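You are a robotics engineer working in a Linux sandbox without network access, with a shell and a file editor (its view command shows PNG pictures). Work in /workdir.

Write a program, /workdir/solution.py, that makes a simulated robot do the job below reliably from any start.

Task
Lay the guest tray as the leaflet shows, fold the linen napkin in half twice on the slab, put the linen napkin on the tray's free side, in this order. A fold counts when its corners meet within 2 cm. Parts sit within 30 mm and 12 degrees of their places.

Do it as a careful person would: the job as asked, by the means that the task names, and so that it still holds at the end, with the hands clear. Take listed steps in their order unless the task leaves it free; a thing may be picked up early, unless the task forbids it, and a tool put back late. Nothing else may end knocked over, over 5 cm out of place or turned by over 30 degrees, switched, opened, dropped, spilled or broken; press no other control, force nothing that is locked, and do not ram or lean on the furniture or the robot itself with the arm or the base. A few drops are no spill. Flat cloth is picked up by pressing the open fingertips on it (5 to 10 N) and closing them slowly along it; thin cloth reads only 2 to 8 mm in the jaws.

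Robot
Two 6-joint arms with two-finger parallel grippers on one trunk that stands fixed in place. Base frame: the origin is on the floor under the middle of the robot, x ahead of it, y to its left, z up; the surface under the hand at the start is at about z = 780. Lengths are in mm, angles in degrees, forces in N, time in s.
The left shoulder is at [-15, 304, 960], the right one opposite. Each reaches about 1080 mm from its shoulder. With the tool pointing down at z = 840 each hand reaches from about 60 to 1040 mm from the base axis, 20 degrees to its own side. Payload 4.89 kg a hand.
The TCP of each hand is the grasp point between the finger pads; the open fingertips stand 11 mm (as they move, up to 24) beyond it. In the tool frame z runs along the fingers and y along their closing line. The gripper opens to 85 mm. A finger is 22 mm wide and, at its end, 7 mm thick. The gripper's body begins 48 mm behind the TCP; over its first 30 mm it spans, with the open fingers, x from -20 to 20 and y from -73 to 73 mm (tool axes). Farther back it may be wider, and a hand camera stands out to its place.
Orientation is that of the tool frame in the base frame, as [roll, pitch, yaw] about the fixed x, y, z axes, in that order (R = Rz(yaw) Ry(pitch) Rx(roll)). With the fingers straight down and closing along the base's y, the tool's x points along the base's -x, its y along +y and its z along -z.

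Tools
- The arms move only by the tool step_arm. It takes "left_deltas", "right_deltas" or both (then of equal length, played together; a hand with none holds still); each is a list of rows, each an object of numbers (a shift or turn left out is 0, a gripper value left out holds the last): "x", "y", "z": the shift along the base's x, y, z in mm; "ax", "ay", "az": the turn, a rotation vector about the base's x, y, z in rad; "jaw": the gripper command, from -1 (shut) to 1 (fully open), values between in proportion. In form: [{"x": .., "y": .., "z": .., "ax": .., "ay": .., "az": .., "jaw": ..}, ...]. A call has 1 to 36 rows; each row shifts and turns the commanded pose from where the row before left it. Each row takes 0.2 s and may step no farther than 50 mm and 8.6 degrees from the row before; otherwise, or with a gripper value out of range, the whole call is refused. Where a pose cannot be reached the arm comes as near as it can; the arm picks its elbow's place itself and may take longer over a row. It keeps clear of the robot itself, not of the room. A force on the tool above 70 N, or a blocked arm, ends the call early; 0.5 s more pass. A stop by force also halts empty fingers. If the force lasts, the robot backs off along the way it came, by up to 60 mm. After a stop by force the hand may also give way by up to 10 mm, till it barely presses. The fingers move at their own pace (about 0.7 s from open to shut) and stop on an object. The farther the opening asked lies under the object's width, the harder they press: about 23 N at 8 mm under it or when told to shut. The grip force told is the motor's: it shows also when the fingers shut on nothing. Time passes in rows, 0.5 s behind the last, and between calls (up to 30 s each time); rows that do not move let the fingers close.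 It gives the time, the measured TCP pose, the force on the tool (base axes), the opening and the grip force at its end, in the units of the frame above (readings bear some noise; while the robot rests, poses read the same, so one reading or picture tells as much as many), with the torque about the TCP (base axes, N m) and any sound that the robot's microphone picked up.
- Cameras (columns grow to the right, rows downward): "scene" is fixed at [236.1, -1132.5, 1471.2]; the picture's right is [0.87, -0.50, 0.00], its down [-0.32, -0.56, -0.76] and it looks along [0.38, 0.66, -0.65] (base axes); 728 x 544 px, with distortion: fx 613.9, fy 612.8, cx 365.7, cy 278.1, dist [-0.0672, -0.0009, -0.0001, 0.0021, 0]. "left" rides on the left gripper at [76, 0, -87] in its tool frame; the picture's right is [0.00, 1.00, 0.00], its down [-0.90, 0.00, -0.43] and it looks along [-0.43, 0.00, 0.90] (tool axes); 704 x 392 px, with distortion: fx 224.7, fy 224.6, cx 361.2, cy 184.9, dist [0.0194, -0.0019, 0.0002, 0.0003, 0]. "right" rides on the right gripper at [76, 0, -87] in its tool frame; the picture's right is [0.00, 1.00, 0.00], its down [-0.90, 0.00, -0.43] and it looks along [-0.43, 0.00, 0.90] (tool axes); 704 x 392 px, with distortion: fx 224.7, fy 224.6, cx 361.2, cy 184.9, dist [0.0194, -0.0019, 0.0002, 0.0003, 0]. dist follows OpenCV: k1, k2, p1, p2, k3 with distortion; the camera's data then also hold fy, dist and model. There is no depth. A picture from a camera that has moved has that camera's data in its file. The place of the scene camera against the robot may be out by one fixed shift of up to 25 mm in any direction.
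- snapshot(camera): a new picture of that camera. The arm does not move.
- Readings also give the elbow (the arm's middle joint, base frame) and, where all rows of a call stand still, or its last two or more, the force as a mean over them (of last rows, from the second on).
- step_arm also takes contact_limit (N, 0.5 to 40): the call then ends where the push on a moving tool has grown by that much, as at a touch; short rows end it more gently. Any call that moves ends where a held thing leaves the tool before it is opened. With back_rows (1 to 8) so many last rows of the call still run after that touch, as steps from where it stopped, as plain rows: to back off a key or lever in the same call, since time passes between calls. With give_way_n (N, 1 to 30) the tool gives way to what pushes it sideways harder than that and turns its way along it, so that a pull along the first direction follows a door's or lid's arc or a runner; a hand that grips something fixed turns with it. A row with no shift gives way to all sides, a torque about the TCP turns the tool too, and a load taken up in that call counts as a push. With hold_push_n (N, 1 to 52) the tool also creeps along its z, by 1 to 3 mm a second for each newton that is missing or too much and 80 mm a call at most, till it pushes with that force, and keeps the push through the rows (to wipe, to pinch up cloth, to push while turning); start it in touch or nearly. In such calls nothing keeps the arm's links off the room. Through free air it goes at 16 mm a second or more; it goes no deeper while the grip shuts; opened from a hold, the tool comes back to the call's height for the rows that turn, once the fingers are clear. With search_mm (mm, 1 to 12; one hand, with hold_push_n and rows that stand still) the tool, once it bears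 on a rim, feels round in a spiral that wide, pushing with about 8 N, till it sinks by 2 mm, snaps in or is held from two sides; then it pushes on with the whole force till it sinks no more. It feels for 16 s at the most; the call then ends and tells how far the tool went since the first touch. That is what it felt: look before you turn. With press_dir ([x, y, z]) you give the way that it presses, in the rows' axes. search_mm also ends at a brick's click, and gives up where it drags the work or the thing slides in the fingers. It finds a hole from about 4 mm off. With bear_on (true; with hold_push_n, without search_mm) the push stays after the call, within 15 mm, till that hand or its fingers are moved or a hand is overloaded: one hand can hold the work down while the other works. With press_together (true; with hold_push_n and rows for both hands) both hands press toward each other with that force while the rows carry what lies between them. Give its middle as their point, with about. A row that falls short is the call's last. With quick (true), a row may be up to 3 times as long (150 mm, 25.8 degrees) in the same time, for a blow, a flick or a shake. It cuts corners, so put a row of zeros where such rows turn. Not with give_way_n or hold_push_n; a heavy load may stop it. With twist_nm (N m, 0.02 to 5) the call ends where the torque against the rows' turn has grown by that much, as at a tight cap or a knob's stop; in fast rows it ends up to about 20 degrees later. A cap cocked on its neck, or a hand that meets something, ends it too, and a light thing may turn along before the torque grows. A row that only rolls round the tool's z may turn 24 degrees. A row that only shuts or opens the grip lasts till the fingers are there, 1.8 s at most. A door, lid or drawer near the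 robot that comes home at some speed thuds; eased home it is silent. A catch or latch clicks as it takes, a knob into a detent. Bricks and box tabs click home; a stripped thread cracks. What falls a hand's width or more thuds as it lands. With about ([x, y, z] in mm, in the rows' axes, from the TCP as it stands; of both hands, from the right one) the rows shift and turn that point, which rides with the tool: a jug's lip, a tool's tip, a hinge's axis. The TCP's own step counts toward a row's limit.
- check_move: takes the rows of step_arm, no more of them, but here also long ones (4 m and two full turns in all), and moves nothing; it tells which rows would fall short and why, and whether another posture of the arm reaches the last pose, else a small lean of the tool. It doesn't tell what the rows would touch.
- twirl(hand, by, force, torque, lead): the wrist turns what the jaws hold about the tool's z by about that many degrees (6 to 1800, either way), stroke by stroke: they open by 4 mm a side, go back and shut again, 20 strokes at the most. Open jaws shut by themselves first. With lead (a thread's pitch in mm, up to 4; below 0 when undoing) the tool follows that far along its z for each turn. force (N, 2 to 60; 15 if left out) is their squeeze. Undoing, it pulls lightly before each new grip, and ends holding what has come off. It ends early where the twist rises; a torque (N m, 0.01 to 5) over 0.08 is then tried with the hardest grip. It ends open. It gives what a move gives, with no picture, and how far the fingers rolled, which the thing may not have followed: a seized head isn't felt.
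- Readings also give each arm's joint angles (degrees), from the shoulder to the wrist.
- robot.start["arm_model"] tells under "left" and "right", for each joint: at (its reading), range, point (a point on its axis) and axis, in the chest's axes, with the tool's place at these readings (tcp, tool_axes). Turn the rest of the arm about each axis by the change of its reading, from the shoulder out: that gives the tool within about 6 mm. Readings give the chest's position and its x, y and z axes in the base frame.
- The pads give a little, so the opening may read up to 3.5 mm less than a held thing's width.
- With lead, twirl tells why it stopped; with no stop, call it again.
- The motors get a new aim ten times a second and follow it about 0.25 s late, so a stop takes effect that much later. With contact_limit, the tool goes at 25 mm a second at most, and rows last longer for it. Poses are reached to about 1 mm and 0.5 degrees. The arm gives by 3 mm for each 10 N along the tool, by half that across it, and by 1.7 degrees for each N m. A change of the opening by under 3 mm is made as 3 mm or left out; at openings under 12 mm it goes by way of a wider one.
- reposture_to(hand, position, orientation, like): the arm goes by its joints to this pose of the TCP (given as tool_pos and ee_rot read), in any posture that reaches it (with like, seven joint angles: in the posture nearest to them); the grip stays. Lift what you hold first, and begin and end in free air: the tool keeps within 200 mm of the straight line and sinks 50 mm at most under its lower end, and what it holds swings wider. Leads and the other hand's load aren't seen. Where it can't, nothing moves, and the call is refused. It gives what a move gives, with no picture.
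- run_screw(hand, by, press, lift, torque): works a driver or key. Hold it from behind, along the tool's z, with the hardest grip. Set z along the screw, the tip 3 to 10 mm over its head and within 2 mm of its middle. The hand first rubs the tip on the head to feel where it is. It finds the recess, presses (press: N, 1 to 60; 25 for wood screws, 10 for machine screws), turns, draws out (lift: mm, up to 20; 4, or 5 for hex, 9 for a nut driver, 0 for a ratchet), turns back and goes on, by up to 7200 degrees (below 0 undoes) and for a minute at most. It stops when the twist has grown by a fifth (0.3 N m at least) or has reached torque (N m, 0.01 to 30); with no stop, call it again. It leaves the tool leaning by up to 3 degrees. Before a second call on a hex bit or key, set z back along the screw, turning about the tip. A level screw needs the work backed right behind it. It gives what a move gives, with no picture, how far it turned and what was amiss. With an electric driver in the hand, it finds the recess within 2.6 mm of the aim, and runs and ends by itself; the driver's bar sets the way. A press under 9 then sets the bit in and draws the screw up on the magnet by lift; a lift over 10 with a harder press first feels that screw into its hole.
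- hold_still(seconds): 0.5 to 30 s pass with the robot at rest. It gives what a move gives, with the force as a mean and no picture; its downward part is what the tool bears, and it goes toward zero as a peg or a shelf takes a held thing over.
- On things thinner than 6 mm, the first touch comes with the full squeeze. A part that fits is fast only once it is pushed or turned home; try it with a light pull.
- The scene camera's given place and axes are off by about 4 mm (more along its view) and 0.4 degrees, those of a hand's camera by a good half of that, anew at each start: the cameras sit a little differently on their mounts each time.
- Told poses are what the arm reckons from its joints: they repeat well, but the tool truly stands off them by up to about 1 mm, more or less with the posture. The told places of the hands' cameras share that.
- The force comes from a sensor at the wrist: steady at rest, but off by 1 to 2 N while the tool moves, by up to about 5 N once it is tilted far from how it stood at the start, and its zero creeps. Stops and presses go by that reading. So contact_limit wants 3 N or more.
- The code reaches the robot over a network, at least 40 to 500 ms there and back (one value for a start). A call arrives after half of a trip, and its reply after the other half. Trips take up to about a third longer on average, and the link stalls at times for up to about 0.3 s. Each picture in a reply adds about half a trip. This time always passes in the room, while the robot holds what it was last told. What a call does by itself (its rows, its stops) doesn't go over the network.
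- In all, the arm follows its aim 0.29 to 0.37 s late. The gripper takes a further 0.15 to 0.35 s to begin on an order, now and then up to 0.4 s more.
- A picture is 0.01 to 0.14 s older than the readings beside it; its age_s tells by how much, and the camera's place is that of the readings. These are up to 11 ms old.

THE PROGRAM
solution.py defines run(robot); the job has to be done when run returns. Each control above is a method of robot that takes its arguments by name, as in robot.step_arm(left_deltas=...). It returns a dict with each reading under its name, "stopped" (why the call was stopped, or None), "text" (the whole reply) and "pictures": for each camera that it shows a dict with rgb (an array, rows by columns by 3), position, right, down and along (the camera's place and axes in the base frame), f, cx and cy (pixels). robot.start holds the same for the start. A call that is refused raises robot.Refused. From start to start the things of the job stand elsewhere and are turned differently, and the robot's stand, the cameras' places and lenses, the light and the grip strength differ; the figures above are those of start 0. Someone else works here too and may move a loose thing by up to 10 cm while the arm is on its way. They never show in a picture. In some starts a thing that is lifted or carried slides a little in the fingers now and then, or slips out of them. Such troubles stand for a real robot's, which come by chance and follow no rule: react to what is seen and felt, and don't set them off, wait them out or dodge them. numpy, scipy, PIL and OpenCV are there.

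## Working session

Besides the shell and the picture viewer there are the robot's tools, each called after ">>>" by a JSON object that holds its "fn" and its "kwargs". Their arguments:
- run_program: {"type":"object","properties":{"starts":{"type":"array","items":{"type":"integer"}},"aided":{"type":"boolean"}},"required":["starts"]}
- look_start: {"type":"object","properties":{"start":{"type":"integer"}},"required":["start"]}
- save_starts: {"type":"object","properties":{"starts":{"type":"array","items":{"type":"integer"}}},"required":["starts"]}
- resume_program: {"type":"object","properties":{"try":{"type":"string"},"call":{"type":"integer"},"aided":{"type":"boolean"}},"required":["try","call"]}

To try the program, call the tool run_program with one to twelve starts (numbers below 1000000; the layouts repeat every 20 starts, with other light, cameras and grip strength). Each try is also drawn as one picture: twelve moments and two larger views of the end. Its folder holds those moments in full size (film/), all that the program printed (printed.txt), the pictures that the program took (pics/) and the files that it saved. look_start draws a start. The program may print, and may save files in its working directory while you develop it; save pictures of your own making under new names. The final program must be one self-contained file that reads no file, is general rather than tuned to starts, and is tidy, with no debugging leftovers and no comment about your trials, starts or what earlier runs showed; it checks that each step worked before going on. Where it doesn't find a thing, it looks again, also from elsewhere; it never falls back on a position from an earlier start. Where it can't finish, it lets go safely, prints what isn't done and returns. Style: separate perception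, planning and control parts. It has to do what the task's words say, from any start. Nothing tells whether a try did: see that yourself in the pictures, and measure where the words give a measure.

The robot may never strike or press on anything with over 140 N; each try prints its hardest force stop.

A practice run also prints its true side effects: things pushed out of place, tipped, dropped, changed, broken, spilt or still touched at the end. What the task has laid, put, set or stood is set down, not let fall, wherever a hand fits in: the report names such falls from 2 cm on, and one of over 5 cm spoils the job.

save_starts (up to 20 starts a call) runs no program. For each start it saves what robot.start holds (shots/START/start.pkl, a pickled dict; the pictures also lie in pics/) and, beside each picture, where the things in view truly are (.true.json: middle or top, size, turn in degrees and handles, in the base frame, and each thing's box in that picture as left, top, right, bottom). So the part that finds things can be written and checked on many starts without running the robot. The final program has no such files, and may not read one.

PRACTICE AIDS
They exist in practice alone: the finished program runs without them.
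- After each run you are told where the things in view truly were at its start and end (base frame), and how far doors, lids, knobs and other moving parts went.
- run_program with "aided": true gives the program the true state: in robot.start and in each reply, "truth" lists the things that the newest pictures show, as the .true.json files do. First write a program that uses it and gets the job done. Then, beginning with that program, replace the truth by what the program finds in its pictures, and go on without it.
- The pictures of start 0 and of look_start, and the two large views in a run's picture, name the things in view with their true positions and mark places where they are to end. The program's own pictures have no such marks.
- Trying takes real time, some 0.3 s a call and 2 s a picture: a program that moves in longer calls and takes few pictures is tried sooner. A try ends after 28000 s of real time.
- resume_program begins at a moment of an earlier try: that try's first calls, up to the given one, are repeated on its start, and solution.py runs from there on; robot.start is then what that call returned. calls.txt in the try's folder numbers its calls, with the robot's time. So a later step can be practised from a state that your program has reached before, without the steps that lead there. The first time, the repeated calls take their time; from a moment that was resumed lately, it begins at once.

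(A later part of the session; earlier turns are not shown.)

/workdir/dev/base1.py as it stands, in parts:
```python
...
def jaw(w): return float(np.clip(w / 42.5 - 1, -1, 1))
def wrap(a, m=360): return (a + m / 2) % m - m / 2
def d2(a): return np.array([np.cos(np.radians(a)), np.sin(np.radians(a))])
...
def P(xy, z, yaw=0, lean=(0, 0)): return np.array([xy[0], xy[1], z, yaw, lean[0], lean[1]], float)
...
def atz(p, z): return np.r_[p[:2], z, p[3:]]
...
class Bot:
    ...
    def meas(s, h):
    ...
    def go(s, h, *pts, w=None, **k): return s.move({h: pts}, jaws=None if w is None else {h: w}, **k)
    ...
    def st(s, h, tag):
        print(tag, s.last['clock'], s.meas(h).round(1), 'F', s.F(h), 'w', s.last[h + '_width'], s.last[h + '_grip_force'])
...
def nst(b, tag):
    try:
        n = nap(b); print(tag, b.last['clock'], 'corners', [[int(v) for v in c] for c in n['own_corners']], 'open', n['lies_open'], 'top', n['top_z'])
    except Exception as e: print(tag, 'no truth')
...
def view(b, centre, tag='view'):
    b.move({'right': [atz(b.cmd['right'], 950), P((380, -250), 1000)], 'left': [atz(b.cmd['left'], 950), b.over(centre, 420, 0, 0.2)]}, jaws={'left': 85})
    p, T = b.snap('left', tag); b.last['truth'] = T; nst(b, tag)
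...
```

View /workdir/tmp/a.png

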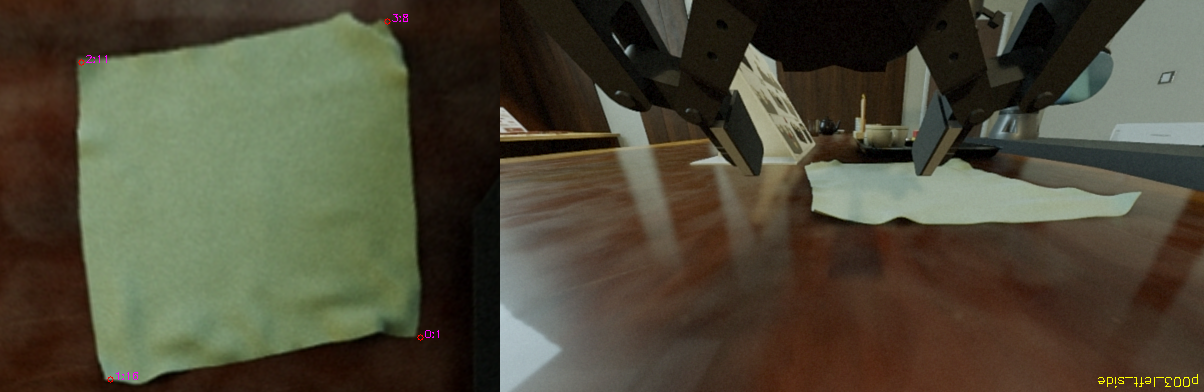

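```bash
cd /workdir && ls && ls dev runs && cat dev/base1.py
```

```text
dev
pics
runs
shots
solution.py
start0
tmp
dev:
base0.py
base1.py
c1.py
e1.py
e2.py
e3.py
geo.py
mont.py
ortho.py

runs:
002_start17
003_start3
004_start3
005_start3
006_start1
006_start3
006_start8
007_start3
008_start3
009_start3
010_start3
011_start3
012_start3
013_start3
014_start3
import time, pickle
import numpy as np, cv2
from scipy.spatial.transform import Rotation as Rot

DOWN = np.diag([-1.0, 1.0, -1.0])
UP = np.array([0, 0, 1.0])
CAM = np.array([76., 0, -87])
def ext(w): return np.sqrt(57.5**2 - (w / 2 - 5.5)**2) - 33
def jaw(w): return float(np.clip(w / 42.5 - 1, -1, 1))
def wrap(a, m=360): return (a + m / 2) % m - m / 2
def d2(a): return np.array([np.cos(np.radians(a)), np.sin(np.radians(a))])
def ang(v): return np.degrees(np.arctan2(v[1], v[0]))
def P(xy, z, yaw=0, lean=(0, 0)): return np.array([xy[0], xy[1], z, yaw, lean[0], lean[1]], float)
def rot(p): return Rot.from_rotvec(np.radians([p[5], -p[4], 0])).as_matrix() @ Rot.from_euler('z', p[3], degrees=True).as_matrix() @ DOWN
def up(p, dz): return p + np.array([0, 0, dz, 0, 0, 0.])
def atz(p, z): return np.r_[p[:2], z, p[3:]]
def thing(T, name): return [t for t in T if t['name'] == name]

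class Bot:
    def __init__(s, robot):
        s.r = robot; s.last = robot.start; s.n = 0; s.cmd = {}
        for h in ('left', 'right'): s.cmd[h] = s.meas(h)
    def meas(s, h):
        R = Rot.from_euler('xyz', s.last[h + '_ee_rot'], degrees=True).as_matrix()
        z = R[:, 2]; t = np.degrees(np.arccos(np.clip(-z[2], -1, 1)))
        lean = t * z[:2] / max(np.linalg.norm(z[:2]), 1e-9)
        Y = rot(P((0, 0), 0, 0, lean)).T @ R
        yaw = -ang(Y[:2, 0])
        j = s.last[h + '_joint angles']
        guess = (j[0] - j[6]) * (1 if h == 'right' else -1)
        return np.r_[s.last[h + '_tool_pos'], guess + wrap(yaw - guess), lean]
    def F(s, h): return np.array(s.last.get(h + '_mean force', s.last[h + '_ft_force']))
    def move(s, paths, step=40, turn=8, jaws=None, **k):
        hands = list(paths); cur = {h: s.cmd[h] for h in hands}; rows = {h: [] for h in hands}
        steps = np.broadcast_to(step, len(paths[hands[0]]))
        for i, st in enumerate(steps):
            n = 1
            for h in hands:
                d = paths[h][i] - cur[h]
                n = max(n, np.linalg.norm(d[:3]) / st, np.linalg.norm(d[3:]) / turn)
            n = int(np.ceil(n - 1e-6))
            for h in hands:
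                a, b = cur[h], paths[h][i]
                for j in range(n):
                    p, q = a + (b - a) * j / n, a + (b - a) * (j + 1) / n
                    rows[h].append(dict(zip(('x', 'y', 'z', 'ax', 'ay', 'az'), map(float, np.r_[q[:3] - p[:3], Rot.from_matrix(rot(q) @ rot(p).T).as_rotvec()]))))
                cur[h] = b
        for h, w in (jaws or {}).items(): rows[h][0]['jaw'] = jaw(w)
        for i in range(0, len(rows[hands[0]]), 36):
            s.last = s.r.step_arm(**{h + '_deltas': rows[h][i:i + 36] for h in hands}, **k)
            if s.last['stopped']:
                if 'as was asked' not in s.last['stopped']: print('STOPPED', s.last['stopped'])
                for h in hands: s.cmd[h] = s.meas(h)
                return False
        for h in hands:
            s.cmd[h] = cur[h]
            e = s.meas(h) - cur[h]
            if np.linalg.norm(e[:3]) > 6 or np.linalg.norm(e[3:]) > 4:
                print('SHORT', h, e.round(1), [l[-90:] for l in s.last['text'].split('\n') if 'reach' in l])
                s.cmd[h] = s.meas(h)
        return True
    def go(s, h, *pts, w=None, **k): return s.move({h: pts}, jaws=None if w is None else {h: w}, **k)
    def grip(s, **ws):
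        s.last = s.r.step_arm(**{h + '_deltas': [{'jaw': jaw(w)}] for h, w in ws.items()})
    def snap(s, cam, tag=''):
        r = s.r.snapshot(camera=cam)
        p = r['pictures'][cam]
        s.n += 1
        pickle.dump((p, r.get('truth'), {k: v for k, v in s.last.items() if k.startswith(cam)}), open(f'p{s.n:03d}_{cam}_{tag}.pkl', 'wb'))
        return p, r.get('truth')
    def st(s, h, tag):
        print(tag, s.last['clock'], s.meas(h).round(1), 'F', s.F(h), 'w', s.last[h + '_width'], s.last[h + '_grip_force'])
    def over(s, xy, height, yaw=0, ahead=0.15):
        return P(np.array(xy[:2]) + d2(yaw) * (76 - ahead * height), 780 + height - 87, yaw)
np.set_printoptions(suppress=True, linewidth=200)
def nap(b): return thing(b.last['truth'], 'linen napkin')[0]
def nst(b, tag):
    try:
        n = nap(b); print(tag, b.last['clock'], 'corners', [[int(v) for v in c] for c in n['own_corners']], 'open', n['lies_open'], 'top', n['top_z'])
    except Exception as e: print(tag, 'no truth')
def pinch(b, grips, w=30, f=7):
    hs = list(grips)
    b.move({h: [atz(b.cmd[h], max(b.cmd[h][2], 880)), atz(grips[h], 880), atz(grips[h], 780 + ext(w) + 6)] for h in hs}, jaws={h: w for h in hs}, step=[40, 40, 20])
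    for h in hs:
        ws = [w] * 4 + list(np.arange(w - 5, 10, -5)) + [0] * 3
        b.last = b.r.step_arm(**{h + '_deltas': [{'jaw': jaw(x)} for x in ws]}, hold_push_n=f)
        b.cmd[h] = b.meas(h)
        b.st(h, 'pinched')
HS = ('left', 'right')
def pair(mid, z, span, rel, turn=0, lean=(0, 0)):
    return {h: P(np.array(mid[:2]) + s * span / 2 * d2(90 + turn), z, rel[h] + turn, lean) for h, s in (('left', 1), ('right', -1))}
def both(b, *poses, **k): return b.move({h: [p[h] for p in poses] for h in HS}, **k)
def spread(b, pts, dirs, centre, w=40, inset=15, shake=False):
    g = {h: np.array(pts[h][:2], float) + d2(dirs[h]) * inset for h in HS}
    turn = wrap(ang(g['left'] - g['right']) - 90); span = np.linalg.norm(g['left'] - g['right']); mid = (g['left'] + g['right']) / 2
    rel = {h: wrap(dirs[h] + 90 - turn / 2, 180) - turn / 2 for h in HS}
    side = np.sign((d2(dirs['left']) + d2(dirs['right'])) @ d2(turn))
    print('spread turn', turn, 'span', span, rel, 'side', side)
    pinch(b, pair(mid, 0, span, rel, turn), w)
    span = min(span, 200)
    top = np.array(centre) + [side * 110, 0]
    both(b, pair(mid, 900, span, rel, turn), *[pair(mid + (top - mid) * t, 900 + 180 * min(1, 2 * t), span, rel, turn * (1 - t)) for t in np.linspace(.2, 1, 5)], step=30)
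    nst(b, 'lifted'); f0 = {h: b.F(h) for h in HS}
    both(b, pair(top, 1080, 360, rel), step=1.5, contact_limit=3.5)
    span = b.meas('left')[1] - b.meas('right')[1]
    print('stretched', span, [(b.F(h) - f0[h]).round(1) for h in HS], [b.last[h + '_width'] for h in HS]); nst(b, 'str')
    span -= 8
    both(b, pair(top, 1080, span, rel), pair(top, 1045, span, rel), pair(top - [side * 235, 0], 815, span, rel), pair(top - [side * 255, 0], 808, span, rel), step=25)
    nst(b, 'laid')
    b.grip(left=w, right=w)
    b.move({h: [atz(b.cmd[h], 900)] for h in HS}); nst(b, 'free')
def view(b, centre, tag='view'):
    b.move({'right': [atz(b.cmd['right'], 950), P((380, -250), 1000)], 'left': [atz(b.cmd['left'], 950), b.over(centre, 420, 0, 0.2)]}, jaws={'left': 85})
    p, T = b.snap('left', tag); b.last['truth'] = T; nst(b, tag)
def arc(p0, p1, lean=30, n=10, rise=0.85):
    d = p1[:2] - p0[:2]; r = np.linalg.norm(d) / 2; u = d / (2 * r); out = []
    for t in np.linspace(0, np.pi, n + 1)[1:]:
        s = (1 - np.cos(t)) / 2
        p = p0 + (p1 - p0) * s
        p[2] += rise * r * np.sin(t); p[4:] = -u * lean * s
        p[:2] += u * 24 * np.sin(np.radians(lean * s)); p[2] -= 24 * (1 - np.cos(np.radians(lean * s)))
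        out.append(p)
    return out
def corners(b): return np.array(nap(b)['own_corners'])[:, :2]
def pinch2(b, grips, w=40, f=7):
    hs = list(grips)
    b.move({h: [atz(b.cmd[h], max(b.cmd[h][2], 880)), atz(grips[h], 880), atz(grips[h], 780 + ext(w) + 5)] for h in hs}, jaws={h: w for h in hs}, step=[40, 40, 20])
    ws = [w] * 2 + list(np.arange(w - 7, 11, -7)) + [0] * 2
    b.last = b.r.step_arm(**{h + '_deltas': [{'jaw': jaw(x)} for x in ws] for h in hs}, hold_push_n=f)
    print([l for l in b.last['text'].split('\n') if not l.startswith(('left', 'right', 'chest'))], [b.last[h + '_width'] for h in hs])
    for h in hs: b.cmd[h] = b.meas(h)
    b.grip(**{h: 0 for h in hs})
    for h in hs: b.st(h, 'pinched')
def drape(p, u, high, reach, lean=40, end=10):
    """poses from pinch p: up, then forward along u and down"""
    out = []
    for s, z, l in ((-0.0, high, 0), (30, high - 2, 0.1), (reach * 0.5, high * 0.6, 0.5), (reach * 0.85, end + 15, 0.9), (reach, end, 1)):
        q = p.copy(); a = np.radians(lean * l)
        q[4:] = -u * lean * l; q[:2] += u * (s + 24 * np.sin(a)); q[2] = 781 + z + 24 * np.cos(a)
        out.append(q)
    return out
def touch(b, h, p, z0=786, f=3):
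    b.go(h, atz(b.cmd[h], max(b.cmd[h][2], 850)), atz(p, 850), atz(p, z0 + 24), w=0)
    b.go(h, atz(p, 798), step=1.0, contact_limit=f)
    b.st(h, 'touch')
```

```bash
cd /workdir && cat dev/e3.py && echo ------------- && cat dev/c1.py && echo ------------- && cat dev/geo.py && echo ----- && cat dev/mont.py dev/ortho.py
```

```text
def cur(b, name, near):
    return min(thing(b.last['truth'], name), key=lambda t: np.linalg.norm(np.array(t['centre'][:2]) - near[:2]))
def show(b, name, near):
    t = cur(b, name, near)
    print('      ', name, t['centre'], t['yaw'], t['tilt'], t['foot_top_z'])
def carry(b, h, t, plan, w0, w1, lift, back=0):
    name = t['name']; hi = 895
    while True:
        p0, p1 = plan(t)
        bk0 = np.r_[-rot(p0)[:, 2] * back, 0, 0, 0]; bk1 = np.r_[-rot(p1)[:, 2] * back, 0, 0, 0]
        b.go(h, atz(b.cmd[h], max(hi + 20, b.cmd[h][2])), atz(p0 + bk0, hi + 20), atz(p0 + bk0, hi), w=w0)
        b.snap(h, 'pre_' + name.replace(' ', '_'))
        t2 = cur(b, name, np.array(t['centre']))
        if np.linalg.norm(np.subtract(t2['centre'], t['centre'])) < 3: break
        print('MOVED', t2); t = t2
    b.go(h, up(p0 + bk0, 0 if back else 10), p0, step=[25, 8])
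    b.st(h, 'at'); show(b, name, p0)
    b.grip(**{h: 0})
    b.st(h, 'shut'); show(b, name, p0)
    b.go(h, up(p0, lift), step=20)
    b.st(h, 'lift'); show(b, name, p0)
    b.go(h, up(p1, lift), up(p1, 8), step=30)
    b.go(h, up(p1, -8), step=2, contact_limit=4)
    b.st(h, 'down'); show(b, name, p1)
    b.grip(**{h: w1})
    b.go(h, b.cmd[h] + bk1, atz(p1 + bk1, hi), step=25)
    b.st(h, 'away'); show(b, name, p1)
    return cur(b, name, p1)
def run(robot):
    b = Bot(robot)
    T = robot.start['truth']
    tr = thing(T, 'guest tray')[0]
    ty = wrap(tr['yaw'] + 90, 180)
    def at(u, v): return np.array(tr['centre'][:2]) + d2(ty - 90) * u + d2(ty) * v
    PL, PR = P((400, 450), 1050), P((400, -550), 1050)
    b.move({'left': [PL], 'right': [b.over((600, -600), 450, -90, 0.2)]})
    b.snap('right', 'survey')
    for y in (-300, 0):
        b.go('right', b.over((600, y), 450, -90, 0.2)); b.snap('right', 'survey')
    b.go('right', b.over(tr['centre'], 400)); b.snap('right', 'tray')
    T = b.last['truth']
    cups = sorted(thing(T, 'teacup'), key=lambda t: -t['centre'][1])
    for c, u in zip(cups, (-97, 31)):
        def plan(c):
            c0 = np.array(c['centre'][:2]) - 13.5 * d2(c['yaw'])
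            turn = wrap(ty + 90 - c['yaw']); y1 = ty + (90 if turn > 0 else -90); side = ty + 180
            return P(c0 + 45 * d2(side - turn), 845, y1 - turn, -7 * d2(side - turn)), P(at(u, 85) + 45 * d2(side), 848, y1, -7 * d2(side))
        carry(b, 'right', c, plan, 26, 20, 75)
    def plan(c):
        turn = wrap(ty - 90 - c['yaw'])
        return P(c['centre'], 828, ty + 40 - turn), P(at(126, 89), 831, ty + 40)
    carry(b, 'right', thing(T, 'creamer')[0], plan, 70, 64, 40)
    b.go('right', atz(b.cmd['right'], 950), PR)
    def plan(c):
        p = P((0, 75), 799, 0, (0, -50)); R = rot(p)
        p[:3] += R[:, 2] * (13 - 24) - R[:, 1] * 5
        return p + np.r_[c['centre'][:2], 0, 0, 0, 0], p + np.r_[at(88, -53), 8, 0, 0, 0]
    s = carry(b, 'left', thing(T, 'tea saucer')[0], plan, 22, 22, 50, back=22)
    b.go('left', atz(b.cmd['left'], 950), PL)
    b.go('right', b.over(s['centre'], 220)); b.snap('right', 'saucer')
    for name, z in (('wrapped tea cake', 6), ('wrapped rice cake', 28)):
        def plan(c):
            turn = wrap(ty - 90 - c['yaw'])
            return P(c['centre'], 808, ty - turn), P(s['centre'], 808 + z, ty)
        carry(b, 'right', thing(T, name)[0], plan, 56, 52, 70)
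    b.go('right', b.over(tr['centre'], 350)); b.snap('right', 'tray')
    print('last call done')
-------------
def run(robot):
    b = Bot(robot)
    b.last['truth'] = b.snap('left', 'flat')[1]
    def stroke(h, c, a, dz):
        touch(b, h, P(np.array(c) - d2(a) * 55, 0, wrap(a + 90, 180)))
        p = up(b.cmd[h], dz)
        b.go(h, p, p + np.r_[d2(a) * 70, 0, 0, 0, 0], step=8); b.st(h, 'stroked'); nst(b, 'stroked')
        b.go(h, atz(b.cmd[h], 850)); nst(b, 'after')
    touch(b, 'left', P((587, 290), 0, -90), f=5)
    stroke('right', (718, 68), -40, 0)
    b.go('left', atz(b.cmd['left'], 850))
    touch(b, 'right', P((587, 100), 0, 90), f=5)
    stroke('left', (718, 330), 40, 3)
    stroke('left', (458, 330), 140, 1)
    view(b, (587, 200), 'fold0')
    b.go('left', P((700, 400), 880, -90, (0, -45)), P((700, 345), 835, -90, (0, -45))); b.snap('left', 'side')
    b.go('left', P((700, 400), 900, -90, (0, -45)), P((600, 350), 900, -90))
    nst(b, 'later')
-------------
import numpy as np, cv2
def project(p, X):
    X=np.asarray(X,float)-p['position']
    z=X@p['along']; x=X@p['right']/z; y=X@p['down']/z
    k1,k2,p1,p2,k3=p['dist']; r2=x*x+y*y; k=1+r2*(k1+r2*(k2+r2*k3))
    xd=x*k+2*p1*x*y+p2*(r2+2*x*x); yd=y*k+p1*(r2+2*y*y)+2*p2*x*y
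    return np.stack([p['f']*xd+p['cx'],p['fy']*yd+p['cy']],-1)
def plane(p,o,u,v,w,h,s):
    a,b=np.meshgrid(np.arange(w)*s,np.arange(h)*s)
    uv=project(p,np.array(o)+a[...,None]*np.array(u)+b[...,None]*np.array(v)).astype(np.float32)
    return cv2.remap(p['rgb'],uv[...,0],uv[...,1],cv2.INTER_CUBIC)
-----
import pickle,glob,cv2,numpy as np,sys
# usage: mont.py rundir cols scale [indices]
fs=sorted(glob.glob(sys.argv[1]+'/p[0-9]*.pkl')); cols=int(sys.argv[2]); sc=float(sys.argv[3])
if len(sys.argv)>4: fs=[f for f in fs if int(f.split('/p')[-1][:3]) in eval(sys.argv[4])]
ims=[]
for f in fs:
    im=pickle.load(open(f,'rb'))[0]['rgb'][:,:,::-1]
    if im.shape[0]!=392: im=np.pad(cv2.resize(im,(525,392)),((0,0),(0,179),(0,0)))
    im=np.ascontiguousarray(cv2.resize((255*(im/255.)**0.8).astype(np.uint8),None,fx=sc,fy=sc,interpolation=cv2.INTER_AREA))
    cv2.putText(im,f.split('/')[-1][:-4],(4,14),0,0.45,(0,255,255)); ims.append(im)
while len(ims)%cols: ims.append(ims[0]*0)
cv2.imwrite('tmp/a.png',np.vstack([np.hstack(ims[i:i+cols]) for i in range(0,len(ims),cols)]))
import pickle,glob,cv2,numpy as np,sys
sys.path.insert(0,'dev')
from geo import *
# usage: ortho.py cols px_mm files... : top views round the napkin (x up, y left), truth corners marked
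cols=int(sys.argv[1]); s=float(sys.argv[2]); ims=[]
for f in sys.argv[3:]:
    p,T=pickle.load(open(f,'rb'))[:2]
    n=[t for t in (T or []) if t['name']=='linen napkin']
    if n: c=np.array(n[0]['centre'][:2])
    else:
        d=p['along']-0.25*p['down']; c=(p['position']+d*(782-p['position'][2])/d[2])[:2]
    H=200; N=int(2*H/s)
    im=np.ascontiguousarray(plane(p,[c[0]+H,c[1]+H,782],[0,-1,0],[-1,0,0],N,N,s)[:,:,::-1])
    if n:
        for i,k in enumerate(n[0]['own_corners']):
            q=(int((c[1]+H-k[1])/s),int((c[0]+H-k[0])/s)); cv2.circle(im,q,3,(0,0,255),1); cv2.putText(im,f'{i}:{int(k[2]-780)}',(q[0]+4,q[1]),0,0.35,(255,0,255))
    cv2.putText(im,f.split('_start')[-1][:-4],(3,12),0,0.4,(0,255,255)); ims.append(im)
while len(ims)%cols: ims.append(ims[0]*0)
cv2.imwrite('tmp/a.png',np.vstack([np.hstack(ims[i:i+cols]) for i in range(0,len(ims),cols)]))
```

View /workdir/start0/pics/000_scene.png

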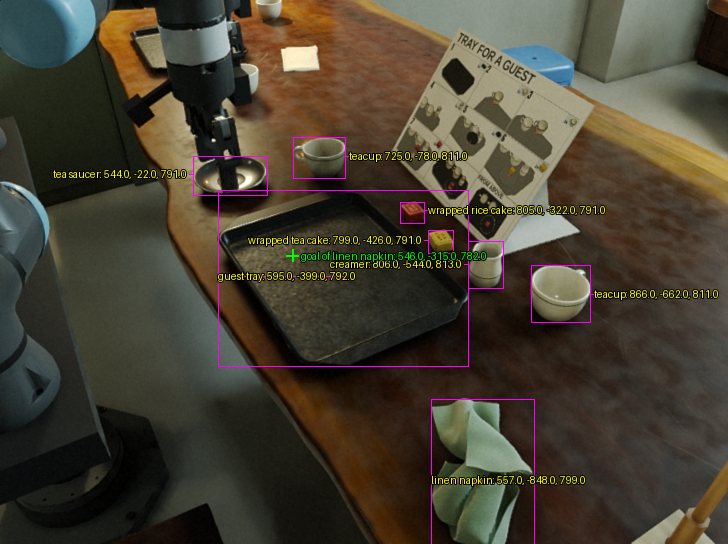

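```bash
cd /workdir && ls shots/0 shots/0/pics && python3 -c "
import json
d=json.load(open('shots/0/pics/000_scene.true.json'))
T=d if isinstance(d,list) else d.get('things',d)
for t in T: print(t)
" | cut -c1-700; ls runs/014_start3; tail -30 runs/014_start3/printed.txt | cut -c1-250
```

```text
shots/0:
pics
start.pkl

shots/0/pics:
000_left.json
000_left.png
000_left.true.json
000_right.json
000_right.png
000_right.true.json
000_scene.json
000_scene.png
000_scene.true.json
{'name': 'guest tray', 'centre': [595.0, -399.0, 792.0], 'size': [432.0, 303.0, 23.0], 'yaw': -89.0, 'tilt': 0, 'foot_top_z': [780.0, 803.0], 'handles': [[593.0, -195.0, 801.0], [598.0, -603.0, 801.0]], 'box': [218, 190, 468, 366]}
{'name': 'teacup', 'centre': [866.0, -662.0, 811.0], 'size': [117.0, 90.0, 63.0], 'yaw': 13.0, 'tilt': 0, 'foot_top_z': [780.0, 843.0], 'handles': [[919.0, -650.0, 819.0]], 'box': [531, 265, 590, 322]}
{'name': 'teacup', 'centre': [725.0, -78.0, 811.0], 'size': [117.0, 90.0, 63.0], 'yaw': 131.0, 'tilt': 0, 'foot_top_z': [780.0, 843.0], 'handles': [[690.0, -38.0, 819.0]], 'box': [293, 137, 345, 178]}
{'name': 'creamer', 'centre': [806.0, -544.0, 813.0], 'size': [54.0, 54.0, 66.0], 'yaw': -88.0, 'tilt': 0, 'foot_top_z': [780.0, 846.0], 'box': [468, 241, 503, 288]}
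{'name': 'tea saucer', 'centre': [544.0, -22.0, 791.0], 'size': [152.0, 148.0, 23.0], 'yaw': -5.0, 'tilt': 0, 'foot_top_z': [780.0, 803.0], 'box': [193, 156, 267, 195]}
{'name': 'wrapped tea cake', 'centre': [799.0, -426.0, 791.0], 'size': [40.0, 34.0, 22.0], 'yaw': -103.0, 'tilt': 0, 'foot_top_z': [780.0, 802.0], 'box': [428, 230, 453, 253]}
{'name': 'wrapped rice cake', 'centre': [805.0, -322.0, 791.0], 'size': [40.0, 34.0, 22.0], 'yaw': -96.0, 'tilt': 0, 'foot_top_z': [780.0, 802.0], 'box': [400, 202, 424, 223]}
{'name': 'linen napkin', 'centre': [557.0, -848.0, 799.0], 'corners': [[647.0, -775.0, 797.0], [575.0, -723.0, 781.0], [485.0, -901.0, 798.0], [517.0, -943.0, 785.0]], 'top_z': 837.0, 'own_corners': [[562.0, -821.0, 781.0], [519.0, -916.0, 781.0], [532.0, -849.0, 837.0], [575.0, -723.0, 781.0]], 'lies_open': 0.25, 'box': [431, 399, 534, 560]}
{'name': 'slab', 'top': [920.0, -300.0, 780.0], 'size': [3240.0, 1000.0], 'yaw': -90.0}
{'name': "tray's free side", 'top': [546.0, -315.0, 782.0], 'size': [190.0, 200.0], 'yaw': -89.0}
calls.txt
film
film.png
p001_left_flat.pkl
p002_left_fold0.pkl
p003_left_side.pkl
pics
printed.txt
solution.py
touch 252.4 [587.5 290.  805.1 -89.6  -0.    0.1] F [ 0.1 -0.3  1.2] w 0.0 23.0
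touch 259.0 [676.1 104.2 805.1  50.2  -0.   -0.4] F [0.1 0.4 2. ] w 0.0 22.3
stroked 261.8 [729.7  59.3 805.6  50.2  -0.1  -0.3] F [-0.2  1.2  1.5] w 0.0 22.2
stroked 261.8 corners [[496, 46, 781], [473, 288, 802], [714, 304, 797], [753, 60, 785]] open 0.91 top 802.0
after 263.1 corners [[496, 45, 781], [470, 290, 801], [711, 310, 797], [750, 70, 788]] open 0.91 top 801.0
touch 269.1 [587.5 100.2 805.   89.8  -0.1   0.1] F [0.1 0.8 1.1] w 0.0 22.4
touch 273.6 [676.1 294.3 805.3 -50.    0.1  -0. ] F [-0.1  0.3  0.8] w 0.0 23.5
stroked 276.4 [729.6 338.8 808.2 -50.    0.1  -0.1] F [-0.5 -0.9 -0.3] w 0.0 23.1
stroked 276.4 corners [[497, 44, 781], [470, 290, 801], [717, 315, 791], [750, 70, 787]] open 0.91 top 801.0
after 277.6 corners [[497, 44, 781], [470, 290, 801], [717, 315, 791], [750, 70, 787]] open 0.91 top 801.0
touch 283.6 [499.9 295.1 805.4  49.9  -0.    0. ] F [-0.5 -0.1  0.2] w 0.0 23.8
stroked 286.5 [446.  340.  806.1  49.9   0.1  -0.1] F [ 0.  -0.3 -0.3] w 0.0 23.3
stroked 286.5 corners [[497, 44, 781], [463, 292, 796], [717, 315, 791], [750, 70, 788]] open 0.92 top 796.0
after 287.7 corners [[497, 44, 781], [463, 292, 796], [717, 315, 791], [750, 70, 788]] open 0.92 top 796.0
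fold0 291.9 corners [[497, 44, 781], [463, 292, 796], [717, 315, 791], [750, 70, 788]] open 0.92 top 796.0
later 298.8 corners [[497, 44, 781], [463, 292, 796], [717, 315, 791], [750, 70, 788]] open 0.92 top 796.0
```

```bash
cd /workdir && cat >> dev/base1.py <<'EOF'
import os
def variant():
    for i in range(1000):
        try:
            os.close(os.open(f'/workdir/tmp/v/{i}', os.O_CREAT | os.O_EXCL)); return i
        except FileExistsError: pass
def push(b, h, f, rows, **k):
    b.last = b.r.step_arm(**{h + '_deltas': rows}, hold_push_n=f, **k); b.cmd[h] = b.meas(h)
def iron(b, h, c, a, inside=45, w=70, f=5):
    p = P(np.array(c) - d2(a) * inside, 808, wrap(a + 90, 180))
    b.go(h, atz(b.cmd[h], max(b.cmd[h][2], 850)), atz(p, 850), p, w=0)
    push(b, h, f, [{}] * 4 + [{'jaw': jaw(x)} for x in np.arange(14, w + 1, 7)] + [{}] * 5)
    b.st(h, 'ironed'); nst(b, 'ironed')
    b.go(h, atz(b.cmd[h], 850)); nst(b, 'after')
EOF
cat > dev/c2.py <<'EOF'
def run(robot):
    b = Bot(robot); v = variant(); print('variant', v, time.time())
    if v == 0:
        iron(b, 'right', (718, 70), -45)
        iron(b, 'left', (718, 335), 45)
        iron(b, 'left', (456, 330), 135)
    else:
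        def pin(h, p):
            b.go(h, atz(b.cmd[h], max(b.cmd[h][2], 850)), atz(p, 850), atz(p, 808), w=0)
            push(b, h, 12, [{}] * 5, bear_on=True); b.st(h, 'pin')
        def stroke(h, c, a, f):
            p = P(np.array(c) - d2(a) * 55, 808, wrap(a + 90, 180))
            b.go(h, atz(b.cmd[h], max(b.cmd[h][2], 850)), atz(p, 850), p, w=0)
            push(b, h, f, [{}] * 4 + [dict(x=float(d2(a)[0] * 6), y=float(d2(a)[1] * 6))] * 11); b.st(h, 'stroked'); nst(b, 'stroked')
            b.go(h, atz(b.cmd[h], 850)); nst(b, 'after')
        pin('left', P((520, 270), 0, -90))
        stroke('right', (718, 70), -45, 3)
        b.go('left', atz(b.cmd['left'], 850))
        pin('right', P((587, 110), 0, 90))
        stroke('left', (718, 335), 45, 3)
        stroke('left', (456, 330), 135, 3)
    view(b, (587, 200), 'fold0')
    print(time.time())
EOF
mkdir -p tmp/v; rm -f tmp/v/*; cat dev/base1.py dev/c2.py > solution.py
```

```text
(no output)
```

>>> {"fn": "resume_program", "kwargs": {"try": "runs/011_start3", "call": 102, "aided": true}}

```text
start 3: the program ran to its end; ended at 283 s after 11 calls; force stops 0; side effects: none; picture: runs/015_start3/film.png
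truly, at the start (base frame, mm): guest tray middle [500.0, -210.0, 792.0], turned -90.0 degrees; teacup middle [754.0, -524.0, 811.0], turned -20.0 degrees; teacup middle [637.0, 139.0, 811.0], turned -175.0 degrees; creamer middle [724.0, -338.0, 813.0], turned -72.0 degrees; tea saucer middle [464.0, 150.0, 791.0], turned -92.0 degrees; wrapped tea cake middle [693.0, -261.0, 791.0], turned -104.0 degrees; wrapped rice cake middle [705.0, -176.0, 791.0], turned -112.0 degrees; linen napkin middle [424.0, -621.0, 797.0], its own corners [[438.0, -617.0, 781.0], [397.0, -699.0, 781.0], [471.0, -711.0, 781.0], [480.0, -490.0, 781.0]], 34% lying open; slab top [820.0, -100.0, 780.0], turned -90.0 degrees; tray's free side top [452.0, -125.0, 782.0], turned -90.0 degrees; leaflet middle [881.0, -160.0, 913.0], turned -88.0 degrees; tower post middle [580.0, -840.0, 894.0], turned -90.0 degrees
truly, at the end (base frame, mm): guest tray middle [500.0, -210.0, 792.0], turned -90.0 degrees; teacup middle [581.0, -229.0, 814.0], turned 91.0 degrees; teacup middle [581.0, -101.0, 814.0], turned 90.0 degrees; creamer middle [593.0, -341.0, 816.0], turned -91.0 degrees; tea saucer middle [447.0, -299.0, 794.0], turned -93.0 degrees; wrapped tea cake middle [447.0, -299.0, 800.0], turned -90.0 degrees; wrapped rice cake middle [446.0, -298.0, 822.0], turned -90.0 degrees; linen napkin middle [582.0, 214.0, 781.0], its own corners [[450.0, 84.0, 781.0], [451.0, 342.0, 798.0], [713.0, 348.0, 787.0], [714.0, 87.0, 793.0]], 96% lying open; slab top [820.0, -100.0, 780.0], turned -90.0 degrees; tray's free side top [452.0, -125.0, 782.0], turned -90.0 degrees
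variant 0 1798168158.3700967
ironed 254.3 [686.6 102.1 796.8  44.8   0.1   0.1] F [ 0.08 -0.03  3.18] w 71.0 1.5
ironed 254.3 corners [[458, 67, 781], [460, 321, 801], [705, 327, 797], [713, 80, 783]] open 0.91 top 801.0
after 255.6 corners [[458, 67, 781], [460, 321, 801], [705, 327, 797], [716, 74, 790]] open 0.93 top 801.0
ironed 266.0 [686.8 302.4 797.6 -44.8   0.1   0.1] F [-0.76  0.03  3.51] w 70.3 0.7
ironed 266.0 corners [[462, 75, 781], [467, 328, 802], [724, 342, 781], [722, 76, 791]] open 0.95 top 802.0
after 267.2 corners [[462, 75, 781], [467, 328, 802], [724, 341, 787], [722, 76, 791]] open 0.95 top 802.0
ironed 277.3 [487.2 297.7 797.4  45.   -0.1   0. ] F [-0.33 -0.32  3.43] w 71.0 1.2
ironed 277.3 corners [[450, 84, 781], [451, 340, 797], [713, 348, 787], [714, 87, 793]] open 0.96 top 797.0
after 278.6 corners [[450, 84, 781], [451, 342, 797], [713, 348, 787], [714, 87, 793]] open 0.96 top 797.0
fold0 282.5 corners [[450, 84, 781], [451, 342, 798], [713, 348, 787], [714, 87, 793]] open 0.96 top 798.0
1798168246.2156599
```

>>> {"fn": "resume_program", "kwargs": {"try": "runs/011_start3", "call": 102, "aided": true}}

```text
start 3: the program ran to its end; ended at 288 s after 16 calls; force stops 0; side effects: none; picture: runs/016_start3/film.png
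truly, at the start (base frame, mm): guest tray middle [500.0, -210.0, 792.0], turned -90.0 degrees; teacup middle [754.0, -524.0, 811.0], turned -20.0 degrees; teacup middle [637.0, 139.0, 811.0], turned -175.0 degrees; creamer middle [724.0, -338.0, 813.0], turned -72.0 degrees; tea saucer middle [464.0, 150.0, 791.0], turned -92.0 degrees; wrapped tea cake middle [693.0, -261.0, 791.0], turned -104.0 degrees; wrapped rice cake middle [705.0, -176.0, 791.0], turned -112.0 degrees; linen napkin middle [424.0, -621.0, 797.0], its own corners [[438.0, -617.0, 781.0], [397.0, -699.0, 781.0], [471.0, -711.0, 781.0], [480.0, -490.0, 781.0]], 34% lying open; slab top [820.0, -100.0, 780.0], turned -90.0 degrees; tray's free side top [452.0, -125.0, 782.0], turned -90.0 degrees; leaflet middle [881.0, -160.0, 913.0], turned -88.0 degrees; tower post middle [580.0, -840.0, 894.0], turned -90.0 degrees
truly, at the end (base frame, mm): guest tray middle [500.0, -210.0, 792.0], turned -90.0 degrees; teacup middle [581.0, -229.0, 814.0], turned 91.0 degrees; teacup middle [581.0, -101.0, 814.0], turned 90.0 degrees; creamer middle [593.0, -341.0, 816.0], turned -91.0 degrees; tea saucer middle [447.0, -299.0, 794.0], turned -93.0 degrees; wrapped tea cake middle [447.0, -299.0, 800.0], turned -90.0 degrees; wrapped rice cake middle [446.0, -298.0, 822.0], turned -90.0 degrees; linen napkin middle [643.0, 184.0, 782.0], its own corners [[507.0, 49.0, 781.0], [525.0, 308.0, 798.0], [772.0, 316.0, 789.0], [768.0, 68.0, 791.0]], 91% lying open; slab top [820.0, -100.0, 780.0], turned -90.0 degrees; tray's free side top [452.0, -125.0, 782.0], turned -90.0 degrees
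variant 1 1798168309.658303
pin 251.8 [520.2 269.2 804.9 -90.    0.1  -0. ] F [-1.76  0.32  9.86] w 0.0 23.6
stroked 260.2 [724.3  63.8 805.   45.1  -0.1  -0.2] F [-4.4  3.6  3.6] w 0.0 21.7
stroked 260.2 corners [[489, 69, 781], [465, 311, 796], [711, 296, 796], [745, 51, 790]] open 0.84 top 797.0
after 261.4 corners [[499, 66, 781], [466, 311, 796], [712, 282, 796], [751, 56, 810]] open 0.78 top 833.0
pin 267.2 [588.7 109.3 804.9  90.1   0.3   0.4] F [-0.99 -1.49 10.81] w 0.0 22.5
stroked 273.7 [724.7 342.2 805.3 -44.9  -0.2   0.1] F [-1.3 -1.6  2.3] w 0.0 23.7
stroked 273.7 corners [[509, 52, 781], [531, 308, 798], [777, 317, 795], [768, 75, 792]] open 0.9 top 798.0
after 274.9 corners [[507, 49, 781], [525, 308, 798], [771, 316, 790], [768, 68, 791]] open 0.91 top 798.0
stroked 282.6 [448.8 336.6 804.   45.    0.3  -0.3] F [ 2.1 -2.6  4.7] w 0.0 23.1
stroked 282.6 corners [[507, 49, 781], [525, 308, 798], [771, 316, 790], [768, 68, 791]] open 0.91 top 798.0
after 283.8 corners [[507, 49, 781], [525, 308, 798], [771, 316, 790], [768, 68, 791]] open 0.91 top 798.0
fold0 287.8 corners [[507, 49, 781], [525, 308, 798], [772, 316, 789], [768, 68, 791]] open 0.91 top 798.0
1798168476.538197
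```

```bash
cd /workdir && python3 dev/ortho.py 2 0.7 runs/015_start3/p001*.pkl runs/016_start3/p001*.pkl
```

```text
(no output)
```

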